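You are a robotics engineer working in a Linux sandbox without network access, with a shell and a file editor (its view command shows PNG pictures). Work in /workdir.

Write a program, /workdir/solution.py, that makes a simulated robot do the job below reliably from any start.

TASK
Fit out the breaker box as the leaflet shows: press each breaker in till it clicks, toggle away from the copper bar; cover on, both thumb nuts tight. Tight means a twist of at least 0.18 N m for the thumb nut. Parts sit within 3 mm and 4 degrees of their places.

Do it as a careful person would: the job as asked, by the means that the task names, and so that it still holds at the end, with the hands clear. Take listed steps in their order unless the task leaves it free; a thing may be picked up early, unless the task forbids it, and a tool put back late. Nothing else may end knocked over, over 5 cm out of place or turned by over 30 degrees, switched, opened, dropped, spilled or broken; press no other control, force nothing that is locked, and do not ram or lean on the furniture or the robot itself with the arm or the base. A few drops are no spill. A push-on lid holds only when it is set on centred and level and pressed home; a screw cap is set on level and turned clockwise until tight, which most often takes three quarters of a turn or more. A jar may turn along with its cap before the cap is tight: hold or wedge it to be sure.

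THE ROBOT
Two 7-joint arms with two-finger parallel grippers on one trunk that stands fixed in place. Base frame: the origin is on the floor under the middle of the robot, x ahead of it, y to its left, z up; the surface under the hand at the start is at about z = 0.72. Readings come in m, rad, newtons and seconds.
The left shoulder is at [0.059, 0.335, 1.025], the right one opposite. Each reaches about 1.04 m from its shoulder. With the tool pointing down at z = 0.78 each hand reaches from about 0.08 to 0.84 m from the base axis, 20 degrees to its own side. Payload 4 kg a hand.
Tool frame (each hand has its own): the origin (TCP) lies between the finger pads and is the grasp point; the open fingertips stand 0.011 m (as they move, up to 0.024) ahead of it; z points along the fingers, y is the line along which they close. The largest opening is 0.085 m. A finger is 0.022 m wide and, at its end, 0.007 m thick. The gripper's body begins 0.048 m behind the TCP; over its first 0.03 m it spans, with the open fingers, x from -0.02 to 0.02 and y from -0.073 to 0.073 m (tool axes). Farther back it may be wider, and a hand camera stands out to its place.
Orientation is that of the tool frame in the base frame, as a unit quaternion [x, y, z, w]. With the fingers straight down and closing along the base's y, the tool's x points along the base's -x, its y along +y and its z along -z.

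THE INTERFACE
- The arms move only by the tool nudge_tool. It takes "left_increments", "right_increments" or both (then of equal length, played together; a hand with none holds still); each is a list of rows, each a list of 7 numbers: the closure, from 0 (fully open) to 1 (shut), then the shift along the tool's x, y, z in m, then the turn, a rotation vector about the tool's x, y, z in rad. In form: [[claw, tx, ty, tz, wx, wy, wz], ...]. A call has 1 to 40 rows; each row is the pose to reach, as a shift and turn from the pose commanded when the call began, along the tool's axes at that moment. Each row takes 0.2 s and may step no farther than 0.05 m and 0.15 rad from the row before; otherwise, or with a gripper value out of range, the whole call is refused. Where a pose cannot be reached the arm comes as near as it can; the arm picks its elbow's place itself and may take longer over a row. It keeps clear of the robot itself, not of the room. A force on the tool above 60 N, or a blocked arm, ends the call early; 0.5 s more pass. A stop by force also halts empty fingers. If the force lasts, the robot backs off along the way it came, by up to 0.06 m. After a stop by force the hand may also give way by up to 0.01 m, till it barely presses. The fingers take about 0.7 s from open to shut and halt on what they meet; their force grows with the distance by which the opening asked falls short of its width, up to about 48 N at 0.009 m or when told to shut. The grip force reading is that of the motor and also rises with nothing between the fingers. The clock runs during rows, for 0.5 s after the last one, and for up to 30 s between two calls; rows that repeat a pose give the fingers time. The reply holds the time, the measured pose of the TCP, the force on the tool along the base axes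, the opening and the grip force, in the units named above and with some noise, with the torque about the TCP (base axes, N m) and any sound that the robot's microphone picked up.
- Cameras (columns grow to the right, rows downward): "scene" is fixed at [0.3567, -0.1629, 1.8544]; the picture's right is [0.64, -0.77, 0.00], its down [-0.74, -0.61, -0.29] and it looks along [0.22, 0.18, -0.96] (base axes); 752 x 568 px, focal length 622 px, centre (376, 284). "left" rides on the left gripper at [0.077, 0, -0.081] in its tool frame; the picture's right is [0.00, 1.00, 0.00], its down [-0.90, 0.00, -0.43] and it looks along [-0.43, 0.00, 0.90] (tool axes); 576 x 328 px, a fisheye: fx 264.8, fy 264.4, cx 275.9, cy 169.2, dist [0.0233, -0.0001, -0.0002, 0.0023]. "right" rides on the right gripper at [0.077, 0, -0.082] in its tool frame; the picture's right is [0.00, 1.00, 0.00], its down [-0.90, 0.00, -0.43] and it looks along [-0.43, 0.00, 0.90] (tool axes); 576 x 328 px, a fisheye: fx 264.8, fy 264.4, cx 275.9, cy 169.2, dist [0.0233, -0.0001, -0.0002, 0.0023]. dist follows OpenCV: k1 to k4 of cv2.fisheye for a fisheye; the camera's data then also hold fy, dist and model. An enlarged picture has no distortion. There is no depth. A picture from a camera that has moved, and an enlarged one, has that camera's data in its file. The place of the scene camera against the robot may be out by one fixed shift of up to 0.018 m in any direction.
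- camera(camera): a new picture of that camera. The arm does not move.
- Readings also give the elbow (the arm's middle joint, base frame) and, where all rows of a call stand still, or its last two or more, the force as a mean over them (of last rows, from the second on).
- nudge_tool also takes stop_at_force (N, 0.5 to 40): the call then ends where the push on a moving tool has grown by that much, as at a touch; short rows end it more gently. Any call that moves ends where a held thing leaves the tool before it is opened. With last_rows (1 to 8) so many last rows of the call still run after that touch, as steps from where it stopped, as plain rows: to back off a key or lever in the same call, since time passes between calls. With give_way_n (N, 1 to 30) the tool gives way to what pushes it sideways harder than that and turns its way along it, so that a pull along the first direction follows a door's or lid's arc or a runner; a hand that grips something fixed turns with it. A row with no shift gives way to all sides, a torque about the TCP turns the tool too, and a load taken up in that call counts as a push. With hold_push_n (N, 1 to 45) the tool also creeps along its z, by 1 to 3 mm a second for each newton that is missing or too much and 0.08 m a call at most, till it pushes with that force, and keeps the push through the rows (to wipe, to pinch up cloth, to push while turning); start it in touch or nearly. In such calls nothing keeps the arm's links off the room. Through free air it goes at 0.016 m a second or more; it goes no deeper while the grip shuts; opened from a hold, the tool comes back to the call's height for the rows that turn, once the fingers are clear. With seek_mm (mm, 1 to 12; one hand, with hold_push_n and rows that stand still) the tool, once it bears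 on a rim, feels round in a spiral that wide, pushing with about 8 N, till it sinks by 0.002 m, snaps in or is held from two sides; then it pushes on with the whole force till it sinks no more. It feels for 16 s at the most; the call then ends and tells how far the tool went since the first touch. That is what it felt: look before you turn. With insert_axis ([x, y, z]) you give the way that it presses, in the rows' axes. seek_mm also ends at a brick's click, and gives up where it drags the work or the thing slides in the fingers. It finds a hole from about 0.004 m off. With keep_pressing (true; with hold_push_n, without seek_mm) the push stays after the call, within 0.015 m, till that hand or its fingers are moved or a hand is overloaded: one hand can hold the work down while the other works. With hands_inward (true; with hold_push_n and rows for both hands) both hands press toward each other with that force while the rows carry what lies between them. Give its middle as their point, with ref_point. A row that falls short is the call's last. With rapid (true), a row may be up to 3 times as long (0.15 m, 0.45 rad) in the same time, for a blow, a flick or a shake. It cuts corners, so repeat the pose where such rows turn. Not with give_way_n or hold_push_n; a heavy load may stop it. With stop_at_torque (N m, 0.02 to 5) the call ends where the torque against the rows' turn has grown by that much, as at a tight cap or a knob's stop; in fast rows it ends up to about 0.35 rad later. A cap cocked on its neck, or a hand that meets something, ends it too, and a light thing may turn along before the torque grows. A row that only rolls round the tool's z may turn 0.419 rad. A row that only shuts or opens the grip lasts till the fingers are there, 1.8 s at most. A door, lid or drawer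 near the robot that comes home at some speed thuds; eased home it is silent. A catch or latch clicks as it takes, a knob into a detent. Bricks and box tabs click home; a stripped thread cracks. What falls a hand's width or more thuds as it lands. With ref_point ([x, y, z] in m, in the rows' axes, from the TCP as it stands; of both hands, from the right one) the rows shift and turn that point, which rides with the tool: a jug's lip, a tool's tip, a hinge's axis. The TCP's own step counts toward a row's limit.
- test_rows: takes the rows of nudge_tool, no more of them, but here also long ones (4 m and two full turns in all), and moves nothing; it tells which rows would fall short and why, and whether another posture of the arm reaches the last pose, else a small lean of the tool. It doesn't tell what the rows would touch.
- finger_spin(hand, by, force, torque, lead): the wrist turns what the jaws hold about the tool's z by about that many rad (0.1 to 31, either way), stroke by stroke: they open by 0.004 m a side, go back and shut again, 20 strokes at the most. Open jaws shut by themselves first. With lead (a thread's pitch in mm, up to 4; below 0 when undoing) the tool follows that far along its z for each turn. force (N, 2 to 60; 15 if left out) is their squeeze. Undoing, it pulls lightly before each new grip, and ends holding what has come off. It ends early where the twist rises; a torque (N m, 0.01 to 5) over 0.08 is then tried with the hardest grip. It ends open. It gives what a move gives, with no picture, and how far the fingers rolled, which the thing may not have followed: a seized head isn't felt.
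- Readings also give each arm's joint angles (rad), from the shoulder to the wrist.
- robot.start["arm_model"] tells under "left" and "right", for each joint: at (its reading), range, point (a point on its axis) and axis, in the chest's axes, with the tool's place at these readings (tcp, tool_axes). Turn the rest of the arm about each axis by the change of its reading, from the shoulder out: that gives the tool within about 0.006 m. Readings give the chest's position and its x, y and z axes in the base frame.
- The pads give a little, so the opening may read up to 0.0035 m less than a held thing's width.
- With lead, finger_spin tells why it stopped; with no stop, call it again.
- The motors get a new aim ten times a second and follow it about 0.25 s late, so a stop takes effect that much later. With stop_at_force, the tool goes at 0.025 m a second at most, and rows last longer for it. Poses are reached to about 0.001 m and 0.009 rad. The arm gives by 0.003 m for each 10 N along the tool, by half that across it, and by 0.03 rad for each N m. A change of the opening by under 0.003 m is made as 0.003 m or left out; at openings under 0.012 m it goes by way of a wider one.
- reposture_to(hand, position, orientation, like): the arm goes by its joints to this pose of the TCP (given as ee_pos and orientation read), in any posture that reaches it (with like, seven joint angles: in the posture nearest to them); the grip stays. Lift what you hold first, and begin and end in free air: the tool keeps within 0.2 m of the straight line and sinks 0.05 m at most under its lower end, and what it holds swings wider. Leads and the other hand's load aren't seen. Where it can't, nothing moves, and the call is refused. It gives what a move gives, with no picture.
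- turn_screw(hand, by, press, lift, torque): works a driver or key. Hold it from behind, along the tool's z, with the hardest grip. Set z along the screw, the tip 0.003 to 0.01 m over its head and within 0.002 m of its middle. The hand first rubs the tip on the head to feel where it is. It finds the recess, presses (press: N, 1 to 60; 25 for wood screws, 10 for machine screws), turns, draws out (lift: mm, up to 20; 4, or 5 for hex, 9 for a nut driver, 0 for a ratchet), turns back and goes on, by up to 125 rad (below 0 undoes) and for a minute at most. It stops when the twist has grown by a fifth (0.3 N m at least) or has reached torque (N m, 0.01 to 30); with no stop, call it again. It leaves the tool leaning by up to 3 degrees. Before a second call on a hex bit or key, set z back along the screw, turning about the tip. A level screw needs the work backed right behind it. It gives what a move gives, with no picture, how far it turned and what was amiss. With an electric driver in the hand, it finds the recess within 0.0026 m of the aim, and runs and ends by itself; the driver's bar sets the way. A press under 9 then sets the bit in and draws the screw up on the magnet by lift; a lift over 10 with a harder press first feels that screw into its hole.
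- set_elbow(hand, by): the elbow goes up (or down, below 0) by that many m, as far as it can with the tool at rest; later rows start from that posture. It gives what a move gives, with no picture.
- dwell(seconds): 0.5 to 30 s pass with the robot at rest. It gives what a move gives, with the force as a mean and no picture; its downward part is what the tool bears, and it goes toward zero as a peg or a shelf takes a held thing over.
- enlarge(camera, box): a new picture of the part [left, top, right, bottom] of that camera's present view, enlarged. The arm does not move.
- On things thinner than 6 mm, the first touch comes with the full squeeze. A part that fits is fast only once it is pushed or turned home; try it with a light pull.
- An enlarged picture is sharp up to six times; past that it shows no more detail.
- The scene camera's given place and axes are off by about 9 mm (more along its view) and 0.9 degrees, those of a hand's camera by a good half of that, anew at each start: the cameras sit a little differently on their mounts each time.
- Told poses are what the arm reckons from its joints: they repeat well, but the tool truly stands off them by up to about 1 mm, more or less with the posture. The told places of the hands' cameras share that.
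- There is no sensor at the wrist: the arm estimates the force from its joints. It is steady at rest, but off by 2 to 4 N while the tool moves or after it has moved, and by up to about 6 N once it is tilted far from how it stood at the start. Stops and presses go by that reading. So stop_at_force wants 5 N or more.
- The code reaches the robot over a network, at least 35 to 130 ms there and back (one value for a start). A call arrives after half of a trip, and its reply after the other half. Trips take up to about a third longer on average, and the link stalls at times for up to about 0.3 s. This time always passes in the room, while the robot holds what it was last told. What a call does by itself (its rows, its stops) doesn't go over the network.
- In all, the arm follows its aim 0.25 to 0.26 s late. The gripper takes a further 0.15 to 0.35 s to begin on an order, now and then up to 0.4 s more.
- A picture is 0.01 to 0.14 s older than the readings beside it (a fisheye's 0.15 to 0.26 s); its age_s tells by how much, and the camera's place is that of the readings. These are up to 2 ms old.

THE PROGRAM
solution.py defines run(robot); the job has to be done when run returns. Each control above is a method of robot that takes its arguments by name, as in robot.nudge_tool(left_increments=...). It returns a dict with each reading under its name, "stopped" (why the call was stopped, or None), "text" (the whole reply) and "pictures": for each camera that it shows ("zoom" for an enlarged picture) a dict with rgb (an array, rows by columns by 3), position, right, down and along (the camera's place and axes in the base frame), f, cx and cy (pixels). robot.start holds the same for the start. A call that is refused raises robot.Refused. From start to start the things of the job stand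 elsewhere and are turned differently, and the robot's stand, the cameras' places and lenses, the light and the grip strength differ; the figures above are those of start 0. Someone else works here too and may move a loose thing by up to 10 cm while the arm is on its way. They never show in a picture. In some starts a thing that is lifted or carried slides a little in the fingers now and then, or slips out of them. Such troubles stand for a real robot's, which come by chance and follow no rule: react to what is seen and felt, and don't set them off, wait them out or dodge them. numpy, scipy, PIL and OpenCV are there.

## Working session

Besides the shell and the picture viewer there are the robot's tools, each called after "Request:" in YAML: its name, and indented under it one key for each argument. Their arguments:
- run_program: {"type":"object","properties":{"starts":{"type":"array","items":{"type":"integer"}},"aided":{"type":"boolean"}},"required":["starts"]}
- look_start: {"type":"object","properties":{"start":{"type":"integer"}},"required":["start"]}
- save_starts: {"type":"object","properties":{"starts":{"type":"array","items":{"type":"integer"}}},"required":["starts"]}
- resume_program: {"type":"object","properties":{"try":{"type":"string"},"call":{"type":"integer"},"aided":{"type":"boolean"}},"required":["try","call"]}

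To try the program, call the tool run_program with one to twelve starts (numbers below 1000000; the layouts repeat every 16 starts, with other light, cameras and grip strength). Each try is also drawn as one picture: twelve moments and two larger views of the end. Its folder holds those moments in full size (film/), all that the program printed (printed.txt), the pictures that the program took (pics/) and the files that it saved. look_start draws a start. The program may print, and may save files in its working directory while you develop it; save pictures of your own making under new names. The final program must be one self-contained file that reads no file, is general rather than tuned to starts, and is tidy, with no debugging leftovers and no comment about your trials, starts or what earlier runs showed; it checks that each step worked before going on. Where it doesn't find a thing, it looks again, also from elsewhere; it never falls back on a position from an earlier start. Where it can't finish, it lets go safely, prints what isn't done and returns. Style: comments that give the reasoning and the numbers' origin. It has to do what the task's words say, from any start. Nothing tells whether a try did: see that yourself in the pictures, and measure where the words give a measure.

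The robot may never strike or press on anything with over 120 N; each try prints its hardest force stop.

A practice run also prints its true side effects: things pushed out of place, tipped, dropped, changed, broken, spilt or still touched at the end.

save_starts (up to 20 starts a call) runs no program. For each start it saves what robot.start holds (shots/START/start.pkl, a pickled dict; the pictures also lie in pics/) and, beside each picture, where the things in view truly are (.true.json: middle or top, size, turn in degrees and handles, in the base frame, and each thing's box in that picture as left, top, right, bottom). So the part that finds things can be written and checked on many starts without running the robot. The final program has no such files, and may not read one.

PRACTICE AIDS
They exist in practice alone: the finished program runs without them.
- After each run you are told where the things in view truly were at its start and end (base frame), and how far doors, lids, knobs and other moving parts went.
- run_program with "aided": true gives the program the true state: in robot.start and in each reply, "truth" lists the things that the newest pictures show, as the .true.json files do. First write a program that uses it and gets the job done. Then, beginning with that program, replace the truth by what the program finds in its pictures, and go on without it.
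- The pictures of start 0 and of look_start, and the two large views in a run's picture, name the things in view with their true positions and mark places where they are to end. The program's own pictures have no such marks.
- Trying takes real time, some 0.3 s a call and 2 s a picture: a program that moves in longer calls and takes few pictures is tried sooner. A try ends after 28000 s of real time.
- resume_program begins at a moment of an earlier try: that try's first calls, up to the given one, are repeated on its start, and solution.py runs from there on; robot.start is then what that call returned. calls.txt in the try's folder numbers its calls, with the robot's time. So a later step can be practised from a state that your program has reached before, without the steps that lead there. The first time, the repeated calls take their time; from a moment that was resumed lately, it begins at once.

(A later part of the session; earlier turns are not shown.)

```bash
cd /workdir; ls -la . src dev tools runs; cat src/p0_head.py src/p2_vision.py src/p3_arm.py
```

```text
.:
total 48
drwxr-xr-x  9 agent agent  4096 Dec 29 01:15 .
drwxr-xr-x 22 root  root   4096 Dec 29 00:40 ..
drwxr-xr-x  2 agent agent  4096 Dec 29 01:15 dev
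drwxr-xr-x  2 agent agent  4096 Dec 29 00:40 pics
drwxr-xr-x 16 agent agent  4096 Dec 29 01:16 runs
drwxr-xr-x 18 agent agent  4096 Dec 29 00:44 shots
-rw-r--r--  1 agent agent 11583 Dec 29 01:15 solution.py
drwxr-xr-x  2 agent agent  4096 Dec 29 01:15 src
drwxr-xr-x  3 agent agent  4096 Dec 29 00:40 start0
drwxr-xr-x  2 agent agent  4096 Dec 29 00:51 tools

dev:
total 20
drwxr-xr-x 2 agent agent 4096 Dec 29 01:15 .
drwxr-xr-x 9 agent agent 4096 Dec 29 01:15 ..
-rw-r--r-- 1 agent agent 2125 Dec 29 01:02 base0.py
-rw-r--r-- 1 agent agent 1691 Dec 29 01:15 collect.py
-rw-r--r-- 1 agent agent 3493 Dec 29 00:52 meas.py

runs:
total 64
drwxr-xr-x 16 agent agent 4096 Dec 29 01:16 .
drwxr-xr-x  9 agent agent 4096 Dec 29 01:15 ..
drwxr-xr-x  4 agent agent 4096 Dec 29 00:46 002_start0
drwxr-xr-x  4 agent agent 4096 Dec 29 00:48 003_start15
drwxr-xr-x  4 agent agent 4096 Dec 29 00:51 004_start15
drwxr-xr-x  4 agent agent 4096 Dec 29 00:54 005_start12
drwxr-xr-x  4 agent agent 4096 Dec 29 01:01 006_start14
drwxr-xr-x  4 agent agent 4096 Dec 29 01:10 007_start14
drwxr-xr-x  4 agent agent 4096 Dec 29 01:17 008_start0
drwxr-xr-x  4 agent agent 4096 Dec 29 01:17 008_start1
drwxr-xr-x  4 agent agent 4096 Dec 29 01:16 008_start2
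drwxr-xr-x  4 agent agent 4096 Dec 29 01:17 008_start3
drwxr-xr-x  4 agent agent 4096 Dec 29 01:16 008_start4
drwxr-xr-x  4 agent agent 4096 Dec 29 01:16 008_start5
drwxr-xr-x  4 agent agent 4096 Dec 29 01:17 008_start6
drwxr-xr-x  4 agent agent 4096 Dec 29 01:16 008_start7

src:
total 24
drwxr-xr-x 2 agent agent 4096 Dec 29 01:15 .
drwxr-xr-x 9 agent agent 4096 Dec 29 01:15 ..
-rw-r--r-- 1 agent agent 2581 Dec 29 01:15 p0_head.py
-rw-r--r-- 1 agent agent  182 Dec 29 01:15 p2_vision.py
-rw-r--r-- 1 agent agent 7129 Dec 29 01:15 p3_arm.py

tools:
total 16
drwxr-xr-x 2 agent agent 4096 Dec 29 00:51 .
drwxr-xr-x 9 agent agent 4096 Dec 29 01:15 ..
-rw-r--r-- 1 agent agent  244 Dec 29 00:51 dump.py
-rw-r--r-- 1 agent agent  680 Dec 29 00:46 mont.py
"""Fit out the breaker box: seven breakers, the cover and two thumb nuts.

Every thing is a small solid model whose edges are fitted to the hand cameras' pictures.
A breaker has to go in upright, held by its nose, as its neighbours leave no room at its
sides. One that lies is therefore first stood up on the bare table and then taken again.

Poses are 4 x 4 matrices in the base frame. Lengths are in m, those of the models in mm.
"""
from itertools import product

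import cv2
import numpy as np
from scipy.optimize import least_squares
from scipy.spatial import ConvexHull
from scipy.spatial.transform import Rotation

MM = 0.001
DEG = np.pi / 180


class Trouble(Exception):
    """A step did not work. The text says what was seen or felt."""


# ---------------------------------------------------------------------------- poses

def pose(position=(0, 0, 0), rotation=None):
    result = np.eye(4)
    result[:3, 3] = position
    if rotation is not None:
        result[:3, :3] = rotation
    return result


def shift(x=0.0, y=0.0, z=0.0):
    return pose((x, y, z))


def turn(x=0.0, y=0.0, z=0.0):
    return pose(rotation=Rotation.from_rotvec([x, y, z]).as_matrix())


def from_vector(vector):
    """The pose of a shift (three numbers) and a rotation vector (three more)."""
    return pose(vector[:3], Rotation.from_rotvec(vector[3:6]).as_matrix())


def to_vector(transform):
    return np.r_[transform[:3, 3], Rotation.from_matrix(transform[:3, :3]).as_rotvec()]


def inverse(transform):
    return np.linalg.inv(transform)


def apply(transform, points):
    return np.asarray(points) @ transform[:3, :3].T + transform[:3, 3]


def gap(a, b):
    """Distance and angle between two poses."""
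    vector = to_vector(inverse(a) @ b)
    return np.linalg.norm(vector[:3]), np.linalg.norm(vector[3:])


def heading(transform):
    """Direction of a pose's x axis, seen from above."""
    return np.arctan2(transform[1, 0], transform[0, 0])


def levelled(transform):
    return pose(transform[:3, 3]) @ turn(z=heading(transform))


def unit(vectors):
    return vectors / np.maximum(np.linalg.norm(vectors, axis=-1, keepdims=True), 1e-12)


def swing(a, b):
    """Rotation vector of the shortest turn from direction a to direction b."""
    axis = np.cross(a, b)
    return unit(axis) * np.arctan2(np.linalg.norm(axis), np.dot(a, b))


def between(a, b, count):
    """Poses on the straight way from a (left out) to b."""
    vector = to_vector(inverse(a) @ b)
    return [a @ from_vector(vector * k / count) for k in range(1, count + 1)]


FINGERS_DOWN = turn(y=np.pi)


def told_camera(picture):
    axes = np.array([picture["right"], picture["down"], picture["along"]]).T
    return pose(picture["position"], Rotation.from_matrix(axes).as_matrix())


# ---------------------------------------------------------------------------- the arms

OPEN = 0.085
WRIST_TO_TCP = 0.3095                      # joint 6 to the TCP, from the arm model
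# Elbow up, wrist bent downward. The arms mirror each other, so both take these angles.
EASY_POSTURE = np.array([0.0, 0.8, -0.3, 1.3, 0.1, 1.1, 0.0])
# Planned postures keep off the joints' ends and off the stretched elbow and wrist.
JOINT_LOW = np.array([-2.0, 0.05, -2.0, 0.22, -2.3, 0.35, -2.85])
JOINT_HIGH = np.array([2.0, 1.60, 2.0, 2.35, 2.3, 1.92, 2.85])


class Kinematics:
    """The arm model of robot.start, for many postures at once."""

    def __init__(self, model, chest):
        self.at = np.array(model["at"])
        self.points = apply(chest, model["point"])
        self.axes = unit(np.array(model["axis"]) @ chest[:3, :3].T)
        self.tool = chest @ pose(model["tcp"], np.array(model["tool_axes"]).T)
        self.cross = np.array([np.cross(np.eye(3), axis) for axis in self.axes])

    def forward(self, joints):
        """Tool poses, with a point and the direction of each joint's axis."""
        count = len(joints)
        rotation, offset = np.tile(np.eye(3), (count, 1, 1)), np.zeros((count, 3))
        points, axes = np.empty((count, 7, 3)), np.empty((count, 7, 3))
        for j, cross in enumerate(self.cross):
            points[:, j] = rotation @ self.points[j] + offset
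            axes[:, j] = rotation @ self.axes[j]
            angle = (joints[:, j] - self.at[j])[:, None, None]
            rotation = rotation @ (np.eye(3) + np.sin(angle) * cross
                                   + (1 - np.cos(angle)) * (cross @ cross))
            offset = points[:, j] - rotation @ self.points[j]
        chain = np.tile(np.eye(4), (count, 1, 1))
        chain[:, :3, :3], chain[:, :3, 3] = rotation, offset
        return chain @ self.tool, points, axes

    def solve(self, targets):
        """Postures for the tool poses, and what each costs (infinite: out of reach)."""
        targets = np.asarray(targets)
        joints = np.tile(EASY_POSTURE, (len(targets), 1))
        for step in range(45):
            tools, points, axes = self.forward(joints)
            # The last joint only rolls the tool, so it is set outright.
            relative = tools[:, :3, :3].transpose(0, 2, 1) @ targets[:, :3, :3]
            roll = np.arctan2(relative[:, 1, 0] - relative[:, 0, 1],
                              relative[:, 0, 0] + relative[:, 1, 1])
            miss = np.concatenate([targets[:, :3, 3] - tools[:, :3, 3],
                                   0.3 * (targets[:, :3, 2] - tools[:, :3, 2])], axis=1)
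            if step == 44:
                break
            axes, points = axes[:, :6], points[:, :6]
            jacobian = np.concatenate([np.cross(axes, tools[:, None, :3, 3] - points),
                                       0.3 * np.cross(axes, tools[:, None, :3, 2])], axis=2)
            ease = (0.15 if step < 30 else 0.0) * (EASY_POSTURE - joints)[:, :6]
            normal = jacobian @ jacobian.transpose(0, 2, 1) + 3e-4 * np.eye(6)
            left = miss - np.einsum("nji,nj->ni", jacobian, ease)
            change = ease + np.linalg.solve(normal, jacobian @ left[:, :, None])[:, :, 0]
            change *= np.minimum(1, 0.4 / np.maximum(np.abs(change).max(1, keepdims=True), 1e-9))
            joints[:, :6] = np.clip(joints[:, :6] + change, JOINT_LOW[:6], JOINT_HIGH[:6])
        joints[:, 6] = roll * np.sign(np.sum(axes[:, 6] * tools[:, :3, 2], axis=1))
        reached = ((np.linalg.norm(miss, axis=1) < 1.0 * MM)
                   & (np.abs(joints[:, 6]) < JOINT_HIGH[6])
                   & (points[:, 3, 2] > 1.0)            # the elbow well over the table
                   & (points[:, 5, 0] > 0.22))          # the wrist clear of the trunk
        room = np.minimum(joints - JOINT_LOW, JOINT_HIGH - joints)
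        cost = (np.maximum(0.4 - room, 0).sum(axis=1) * 2
                + 0.15 * np.sum((joints - EASY_POSTURE)[:, :6] ** 2, axis=1))
        return joints, np.where(reached, cost, np.inf)


class Hand:
    """One arm with its gripper and camera. It keeps track of the commanded pose."""

    def __init__(self, robot, name, readings):
        self.robot, self.name, self.readings = robot, name, readings
        self.side = 1 if name == "left" else -1
        chest = pose(readings["chest position"], np.array(readings["chest axes"]).T)
        self.kinematics = Kinematics(robot.start["arm_model"][name], chest)
        self.commanded = self.tool
        self.opening = OPEN
        self.mount = np.eye(4)             # the camera's true pose within its told one
        self.lens = inverse(self.tool) @ told_camera(robot.start["pictures"][name])
        self.load = None                   # (thing, its pose in the tool frame)

    def read(self, key):
        return self.readings[f"{self.name}_{key}"]

    @property
    def tool(self):
        return pose(self.read("ee_pos"), Rotation.from_quat(self.read("orientation")).as_matrix())

    def call(self, control, **arguments):
        try:
            reply = getattr(self.robot, control)(**arguments)
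        except self.robot.Refused as refusal:
            raise Trouble(f"{control} was refused: {refusal}") from refusal
        self.readings.update({k: v for k, v in reply.items() if k != "pictures"})
        return reply

    def rows(self, poses):
        """Rows through the poses, within 0.05 m and 0.15 rad of each other."""
        origin, rows, last = inverse(self.commanded), [], np.zeros(6)
        for target in poses:
            vector = to_vector(origin @ target)
            step = vector - last
            count = int(max(np.linalg.norm(step[:3]) / 0.045, np.linalg.norm(step[3:]) / 0.14)) + 1
            rows += [[1 - self.opening / OPEN, *(last + step * k / count).tolist()]
                     for k in range(1, count + 1)]
            last = vector
        return rows

    def play(self, poses, settle=0, **options):
        """Goes through the poses, in as many calls as it takes, till a call is stopped."""
        poses = list(poses) + [poses[-1]] * settle
        while poses:
            count = 1                      # a rotation vector flips at pi: stay under that
            while (count < len(poses) and gap(self.commanded, poses[count])[1] < 2.4
                   and len(self.rows(poses[:count + 1])) <= 40):
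                count += 1
            reply = self.call("nudge_tool", **options,
                              **{f"{self.name}_increments": self.rows(poses[:count])})
            self.commanded, poses = poses[count - 1], poses[count:]
            distance, angle = gap(self.commanded, self.tool)
            if reply["stopped"] or options.get("hold_push_n") or distance > 3 * MM or angle > 0.03:
                self.commanded = self.tool
                break
        return reply

    def set_opening(self, opening):
        """Opens or shuts the fingers where the hand is, and tells their true opening."""
        self.opening = float(np.clip(opening, 0.0, OPEN))
        self.play([self.commanded], settle=2)
        return self.read("grip_width")
```

```bash
cd /workdir; cat dev/collect.py; cat tools/mont.py tools/dump.py; cat dev/meas.py; nproc; free -g; python3 -c "import cv2, numpy, scipy; print(cv2.__version__, numpy.__version__, scipy.__version__)"
```

```text
import pickle
def run(robot):
    rd={k:v for k,v in robot.start.items() if k!='pictures'}
    H={n:Hand(robot,n,rd) for n in('left','right')}
    B=np.array([t for t in robot.start['truth'] if t['name']=='breaker box'][0]['centre'])
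    log=[dict(tag='start',truth=robot.start['truth'])]
    def shot(h,tag,box=None):
        r=robot.camera(camera=h.name) if box is None else robot.enlarge(camera=h.name,box=box)
        log.append(dict(tag=tag,hand=h.name,pic=r['pictures'][h.name if box is None else 'zoom'],tool=h.tool,width=h.read('grip_width')))
    def go(h,p,yaw,tilt=0):
        T=shift(*p)@turn(z=yaw)@FINGERS_DOWN@turn(y=tilt)
        q,c=h.kinematics.solve([T])
        r=h.play(between(h.commanded,T,6),settle=2)
        print(h.name,np.round(p,3),yaw,np.round(c,2),'err',np.round(to_vector(inverse(T)@h.tool)*1e3,1),np.round(q[0],2),h.read('joint angles'),r['stopped'])
    L,R=H['left'],H['right']
    go(R,[0.42,-0.45,1.05],-0.6)
    go(L,[B[0]-0.06,B[1],0.97],0.1); shot(L,'box',[116,8,436,328]); shot(L,'boxf')
    go(L,[B[0]-0.03,B[1]+0.02,0.97],1.57); shot(L,'box',[116,8,436,328])
    for dy in (0.0,0.17,0.34,0.51):
        go(L,[0.6 if dy else 0.57,B[1]+dy+0.02,0.99],1.57,0.15); shot(L,'survey')
    go(L,[0.62,B[1]+0.3,0.93],0.3,0); shot(L,'near',[116,8,436,328])
    go(L,[0.42,0.45,1.05],0.6)
    go(R,[B[0]-0.06,B[1],0.97],-0.1); shot(R,'box',[116,8,436,328]); shot(R,'boxf')
    go(R,[B[0]-0.03,B[1]-0.04,0.97],-1.57); shot(R,'box',[116,8,436,328])
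    for dy in (0.05,0.22,0.39):
        go(R,[0.6,B[1]-dy,0.99],-1.57,0.15); shot(R,'survey')
    go(R,[B[0]-0.04,B[1]-0.34,0.97],-0.3,0); shot(R,'cover',[116,8,436,328])
    pickle.dump(log,open('log.pkl','wb'))
import sys,cv2,numpy as np
out=sys.argv[1]; cols=int(sys.argv[2]); w=int(sys.argv[3]); fs=sys.argv[4:]
ims=[]
for f in fs:
    im=cv2.imread(f); s=w/im.shape[1]
    im=cv2.resize(im,None,fx=s,fy=s,interpolation=cv2.INTER_AREA if s<1 else cv2.INTER_CUBIC)
    im=im[:,:w]
    if im.shape[1]<w: im=np.pad(im,((0,0),(0,w-im.shape[1]),(0,0)))
    cv2.putText(im,f.split('/')[-1][:-4],(3,14),0,0.45,(0,0,255),1); ims.append(im)
rows=[]
for i in range(0,len(ims),cols):
    r=ims[i:i+cols]; h=max(x.shape[0] for x in r)
    r=[np.pad(x,((0,h-x.shape[0]),(0,0),(0,0))) for x in r]+[np.zeros((h,w,3),np.uint8)]*(cols-len(r))
    rows.append(np.hstack(r))
cv2.imwrite(out,np.vstack(rows))
import sys,pickle,cv2,os,shutil
L=pickle.load(open(sys.argv[1]+'/log.pkl','rb'))
shutil.rmtree('/tmp/d',ignore_errors=True); os.makedirs('/tmp/d')
for i,l in enumerate(L): cv2.imwrite(f"/tmp/d/{i:02d}_{l['tag']}.png",l['pic']['rgb'][:,:,::-1])
import pickle,numpy as np,cv2
from scipy.spatial.transform import Rotation as Rot
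from scipy.optimize import least_squares
np.set_printoptions(precision=4,suppress=True,linewidth=160)
L=pickle.load(open('runs/004_start15/log.pkl','rb'))
def cam(p,d):
    R=np.array([p['right'],p['down'],p['along']]).T
    R=Rot.from_matrix(R).as_matrix()
    return p['position']+R@d[:3], R@Rot.from_rotvec(d[3:6]).as_matrix()
def proj(p,d,X):
    c,R=cam(p,d); q=(np.atleast_2d(X)-c)@R
    return q[:,:2]/q[:,2:]*p['f']+[p['cx'],p['cy']]
def back(p,d,uv,z):
    c,R=cam(p,d); r=R@np.array([(uv[0]-p['cx'])/p['f'],(uv[1]-p['cy'])/p['f'],1]); return c+r*(z-c[2])/r[2]
obs={
 'r1':{0:(312,142),1:(893-576,187),2:(1585-1152,253),3:(411,920-576),4:(863-576,953-576),5:(1336-1152,897-576),6:(196,1397-1152)},
 'r2':{0:(371,422),1:(940-576,388),2:(1365-1152,379),3:(155,838-576),4:(849-576,739-576),5:(1590-1152,789-576),6:(470,1455-1152)},
 'c1':{8:(34,176),10:(1033-576,32),12:(1674-1152,397)},
 'c2':{8:(559,173),10:(972-576,470)},
 'c3':{10:(716-576,32),12:(1711-1152,173)},
 'c4':{10:(770-576,470),12:(1186-1152,178)},
 'sL':{8:(505,305),10:(870-576,461),12:(1240-1152,308),15:(309,738-576),16:(644-576,977-576),18:(1711-1152,978-576)},
 'sR':{8:(87,308),10:(874-576,76),12:(1658-1152,306)},
 'cu1':{8:(428,298),10:(841-576,385),12:(1304-1152,242),15:(398,769-576),16:(796-576,767-576),18:(1536-1152,938-576)},
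 'cu2':{8:(428,312),10:(827-576,385),12:(1302-1152,226),15:(449,769-576),16:(795-576,716-576),18:(1535-1152,978-576)},
 'cu3':{8:(160,302),10:(835-576,125),12:(1590-1152,240)},
 'cu4':{8:(161,315),10:(815-576,125),12:(1592-1152,224)},
 'tab1':{15:(236,782-576),16:(722-576,1000-576),18:(1636-1152,887-576)},
 'tab2':{15:(381,780-576),16:(712-576,885-576),18:(1628-1152,1002-576)},
 'div1a':{15:(377,861-576),16:(899-576,778-576),18:(1442-1152,921-576)},
 'div2a':{15:(375,944-576),16:(1001-576,777-576),18:(1347-1152,921-576)},
 'div3a':{15:(373,1022-576),16:(1102-576,776-576),18:(1251-1152,921-576)},
 'railN':{15:(121,776-576),16:(796-576,1011-576),18:(1561-1152,696-576)},
 'railF':{15:(488,770-576),16:(781-576,689-576),18:(1545-1152,1014-576)},
}
names=list(obs)
def res(x):
    d=x[:6]; out=[]
    for i,n in enumerate(names):
        for k,uv in obs[n].items(): out+=list(proj(L[k]['pic'],d,x[6+3*i:9+3*i])[0]-uv)
    return np.r_[out,d[:3]/0.005,d[3:]/0.009]
x0=np.r_[np.zeros(6),np.concatenate([back(L[list(obs[n])[0]]['pic'],np.zeros(6),list(obs[n].values())[0],0.77) for n in names])]
s=least_squares(res,x0,loss='soft_l1',f_scale=2)
D=s.x[:6]
if __name__=='__main__':
    print(D,np.sqrt(np.mean(s.fun**2)))
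    for i,n in enumerate(names): print(n,s.x[6+3*i:9+3*i],s.x[6+3*i:9+3*i]-[0.595,-0.02,0.732])
    p=L[0]['pic']; z=s.x[8]
    P={k:back(p,D,v,z) for k,v in dict(a=(287,93),b=(213,430),n0=(268,170),n1=(229,352),n2=(201,157),n3=(161,338),f0=(476,135),f1=(462,207),f2=(498,217),f3=(443,477),tp=(408,470),r1=(312,142),r2=(371,422)).items()}
    ey=(P['a']-P['b']); ey/=np.linalg.norm(ey); ez=np.array([ey[1],-ey[0],0]); 
    if ez@(P['n2']-P['n0'])<0: ez=-ez
    o=(P['a']+P['b'])/2
    for k,v in P.items(): print(k,round((v-o)@ey*1e3,1),round((v-o)@ez*1e3,1))
    for k,v,dz in [('t0',(137,262),.005),('t1',(130,305),.005),('t2',(172,268),.005),('y0',(185,172),.007),('y1',(180,200),.007),('f2',(498,217),.002),('f3',(443,477),.002)]:
        v=back(p,D,v,z-dz); print(k,round((v-o)@ey*1e3,1),round((v-o)@ez*1e3,1))
    print(o,ey,ez)
    print([t for t in L[0]['truth']][:3])
2
               total        used        free      shared  buff/cache   available
Mem:               3           0           3           0           0           3
Swap:              0           0           0
4.12.0 2.3.5 1.16.1
```

```bash
cd /workdir; cat > tools/dump.py <<'E'
import sys,pickle,cv2,os,shutil
L=pickle.load(open(sys.argv[1]+'/log.pkl','rb'))
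shutil.rmtree('/tmp/d',ignore_errors=True); os.makedirs('/tmp/d')
for i,l in enumerate(L):
    if 'pic' in l: cv2.imwrite(f"/tmp/d/{i:02d}_{l['tag']}.png",l['pic']['rgb'][:,:,::-1])
E
python3 tools/dump.py runs/008_start0; python3 tools/mont.py /tmp/m.png 3 576 /tmp/d/*.png; python3 - <<'E'
import pickle
L=pickle.load(open('/workdir/runs/008_start0/log.pkl','rb'))
for t in L[0]['truth']: print(t)
print({k:v for k,v in L[2]['pic'].items() if k!='rgb'})
print({k:v for k,v in L[1]['pic'].items() if k!='rgb'})
E
```

```text
{'name': 'breaker cover', 'centre': [0.595, -0.41, 0.753], 'size': [0.306, 0.166, 0.027], 'yaw': -90.0, 'tilt': 0, 'foot_top_z': [0.74, 0.767]}
{'name': 'double breaker', 'centre': [0.626, 0.138, 0.757], 'size': [0.05, 0.074, 0.075], 'yaw': -20.0, 'tilt': 90, 'foot_top_z': [0.732, 0.782]}
{'name': 'ground-fault breaker', 'centre': [0.463, 0.212, 0.741], 'size': [0.025, 0.074, 0.075], 'yaw': -180.0, 'tilt': 89, 'foot_top_z': [0.72, 0.762]}
{'name': 'single breaker', 'centre': [0.745, 0.368, 0.744], 'size': [0.025, 0.074, 0.075], 'yaw': 79.0, 'tilt': 90, 'foot_top_z': [0.732, 0.757]}
{'name': 'single breaker', 'centre': [0.477, 0.316, 0.744], 'size': [0.025, 0.074, 0.075], 'yaw': -180.0, 'tilt': 79, 'foot_top_z': [0.718, 0.77]}
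{'name': 'ground-fault breaker', 'centre': [0.771, 0.129, 0.744], 'size': [0.025, 0.074, 0.075], 'yaw': 164.0, 'tilt': 90, 'foot_top_z': [0.732, 0.757]}
{'name': 'single breaker', 'centre': [0.628, 0.386, 0.741], 'size': [0.025, 0.074, 0.075], 'yaw': 90.0, 'tilt': 103, 'foot_top_z': [0.715, 0.766]}
{'name': 'single breaker', 'centre': [0.821, 0.196, 0.74], 'size': [0.025, 0.074, 0.075], 'yaw': 0.0, 'tilt': 96, 'foot_top_z': [0.717, 0.763]}
{'name': 'thumb nut', 'centre': [0.729, -0.378, 0.74], 'size': [0.026, 0.026, 0.017], 'yaw': -161.0, 'tilt': 0, 'foot_top_z': [0.732, 0.749]}
{'name': 'thumb nut', 'centre': [0.745, -0.248, 0.74], 'size': [0.026, 0.026, 0.017], 'yaw': 116.0, 'tilt': 0, 'foot_top_z': [0.732, 0.749]}
{'name': 'breaker box', 'centre': [0.595, -0.07, 0.771], 'size': [0.3, 0.16, 0.078], 'yaw': -90.0, 'tilt': 0, 'foot_top_z': [0.732, 0.809]}
{'name': 'breaker box kit board', 'centre': [0.64, -0.11, 0.73], 'size': [0.96, 0.32, 0.02], 'yaw': -90.0, 'tilt': 0, 'foot_top_z': [0.72, 0.74]}
{'position': array([ 0.4575, -0.0775,  1.05  ]), 'right': array([-0.092 ,  0.9957,  0.0013]), 'down': array([0.9   , 0.0826, 0.4278]), 'along': array([ 0.426 ,  0.0405, -0.9038]), 'f': 264.8, 'cx': 275.9, 'cy': 169.2, 'fy': 264.4, 'dist': array([ 0.0233, -0.0001, -0.0002,  0.0023]), 'model': 'fisheye', 'age_s': 0.193}
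{'position': array([ 0.4575, -0.0775,  1.05  ]), 'right': array([-0.092 ,  0.9957,  0.0014]), 'down': array([0.9001, 0.0825, 0.4278]), 'along': array([ 0.4259,  0.0407, -0.9039]), 'f': 363.9, 'cx': 287.6, 'cy': 290.7, 'age_s': 0.19}
```

View /tmp/m.png

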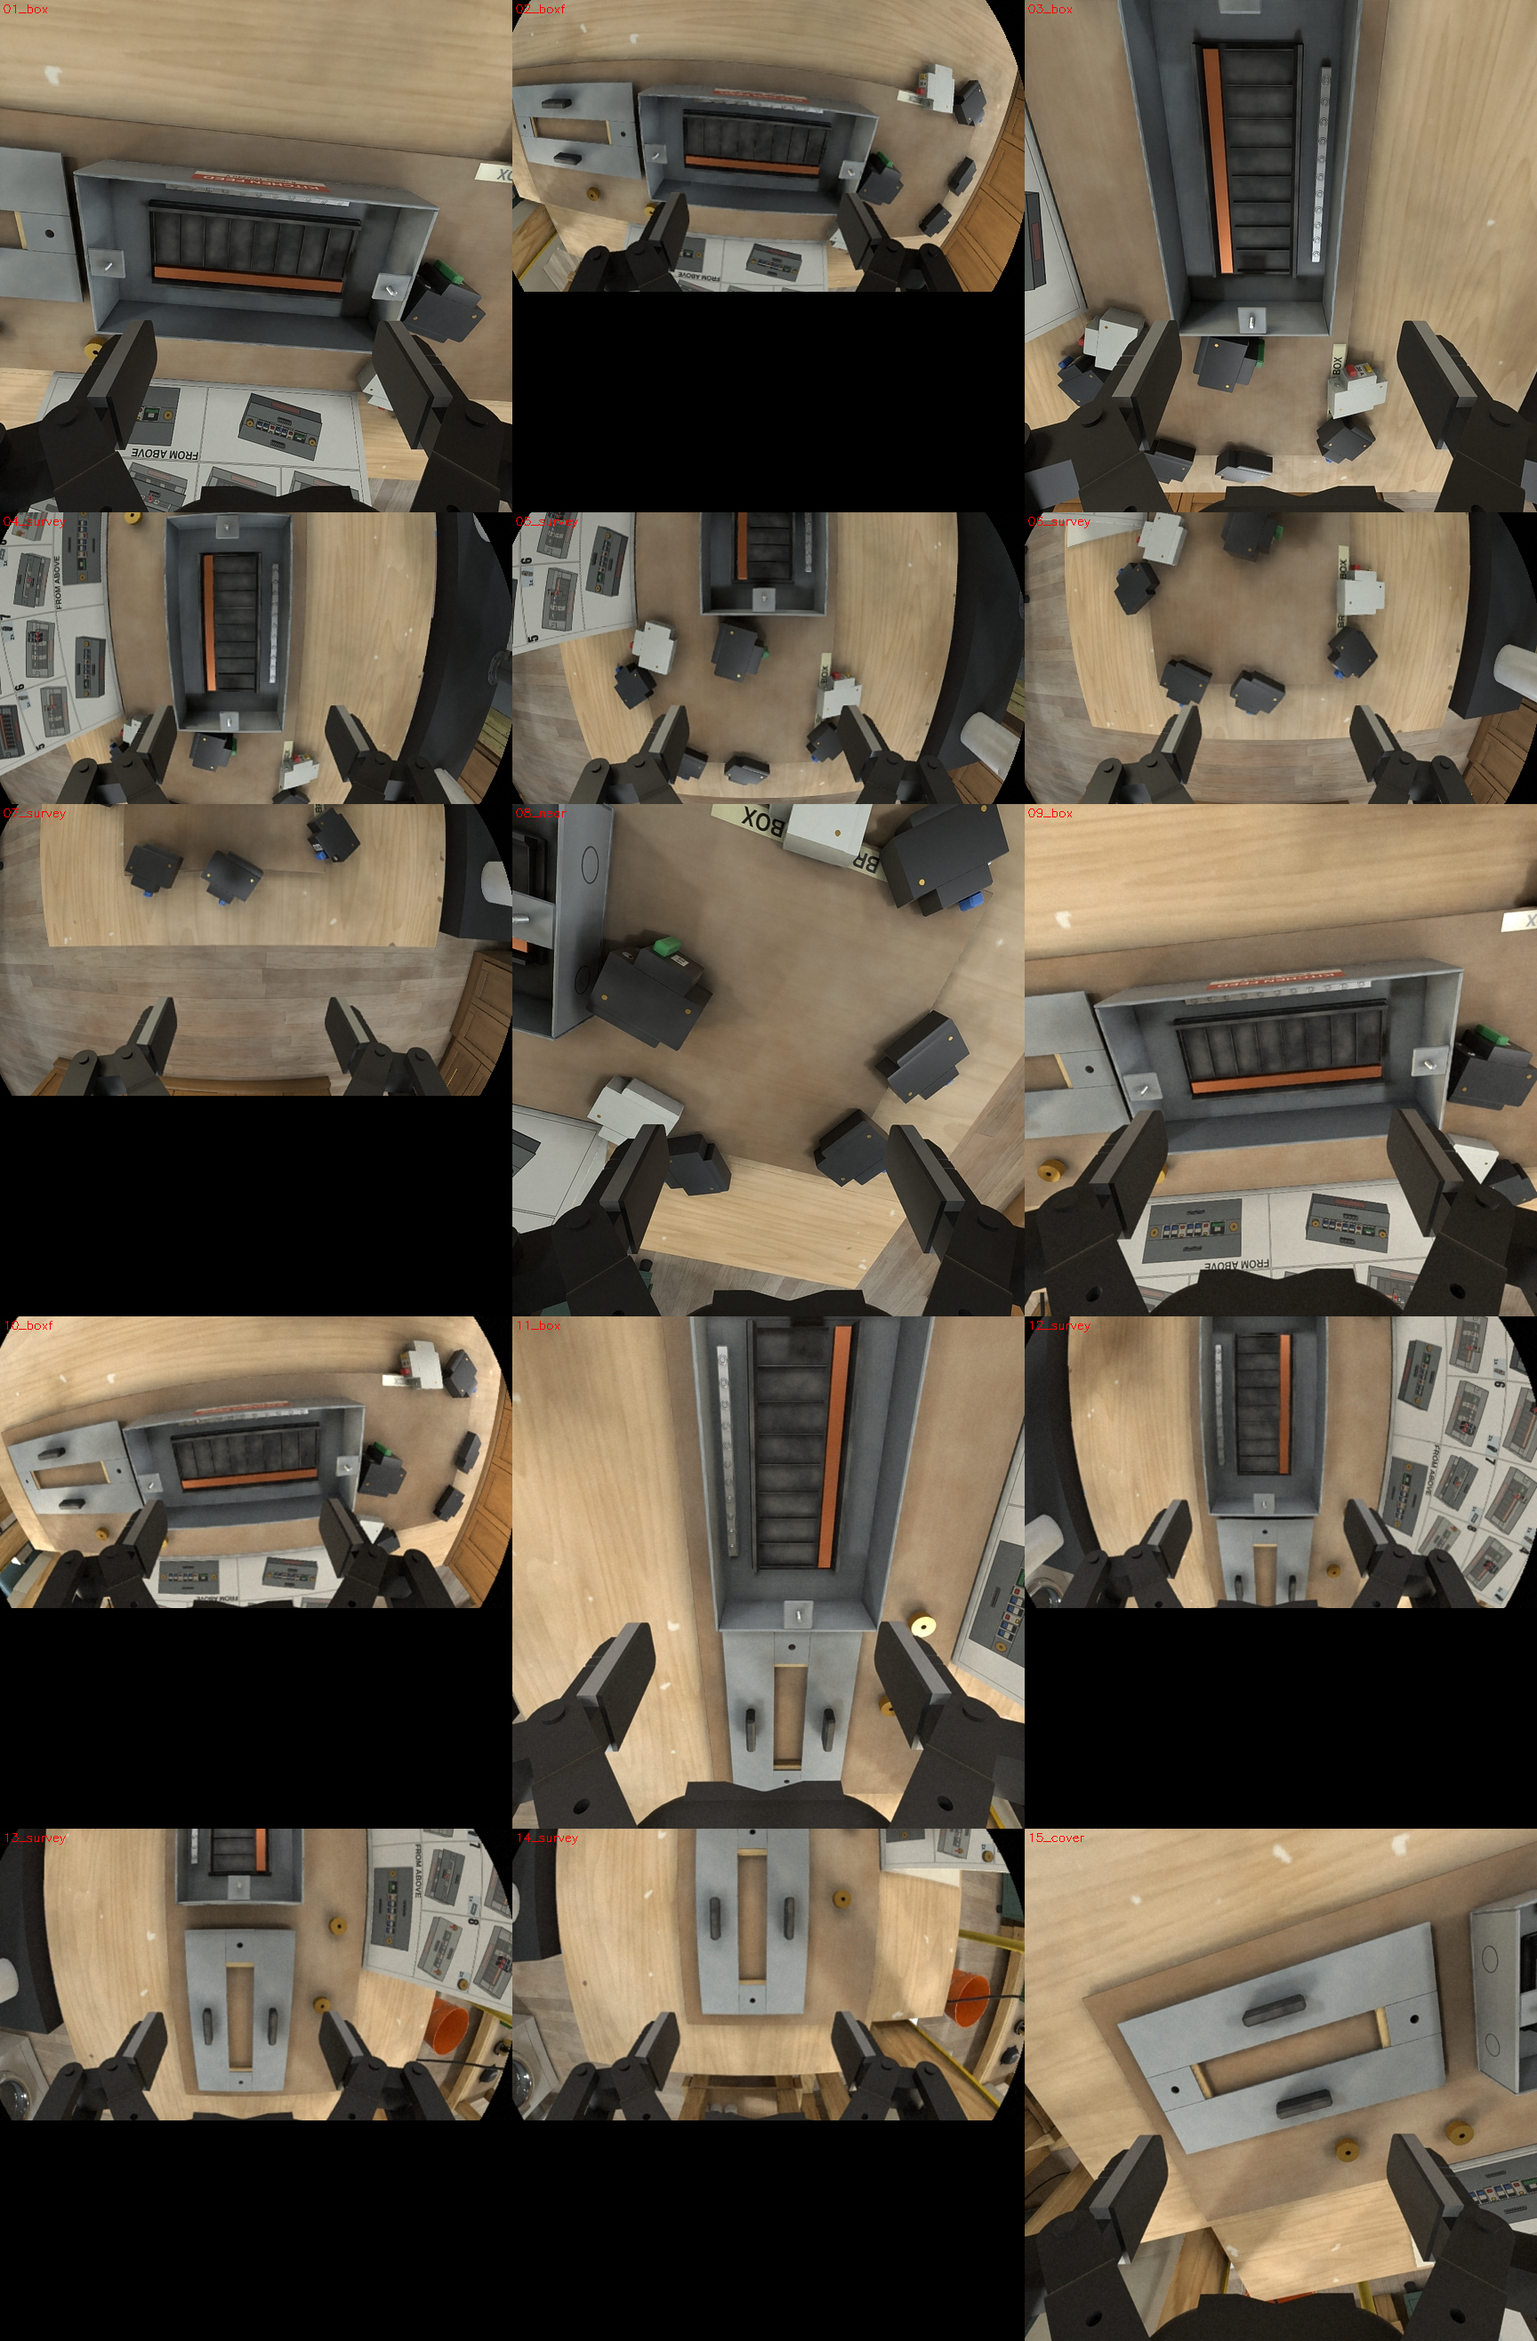

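```bash
cd /workdir; mkdir -p /tmp/e; python3 - <<'E'
import pickle,cv2
for s in range(8):
    L=pickle.load(open(f'/workdir/runs/008_start{s}/log.pkl','rb'))
    for i in (5,6,13):
        cv2.imwrite(f'/tmp/e/s{s}_{i:02d}.png',L[i]['pic']['rgb'][:,:,::-1])
E
python3 tools/mont.py /tmp/m.png 3 520 /tmp/e/*.png
```

```text
(no output)
```

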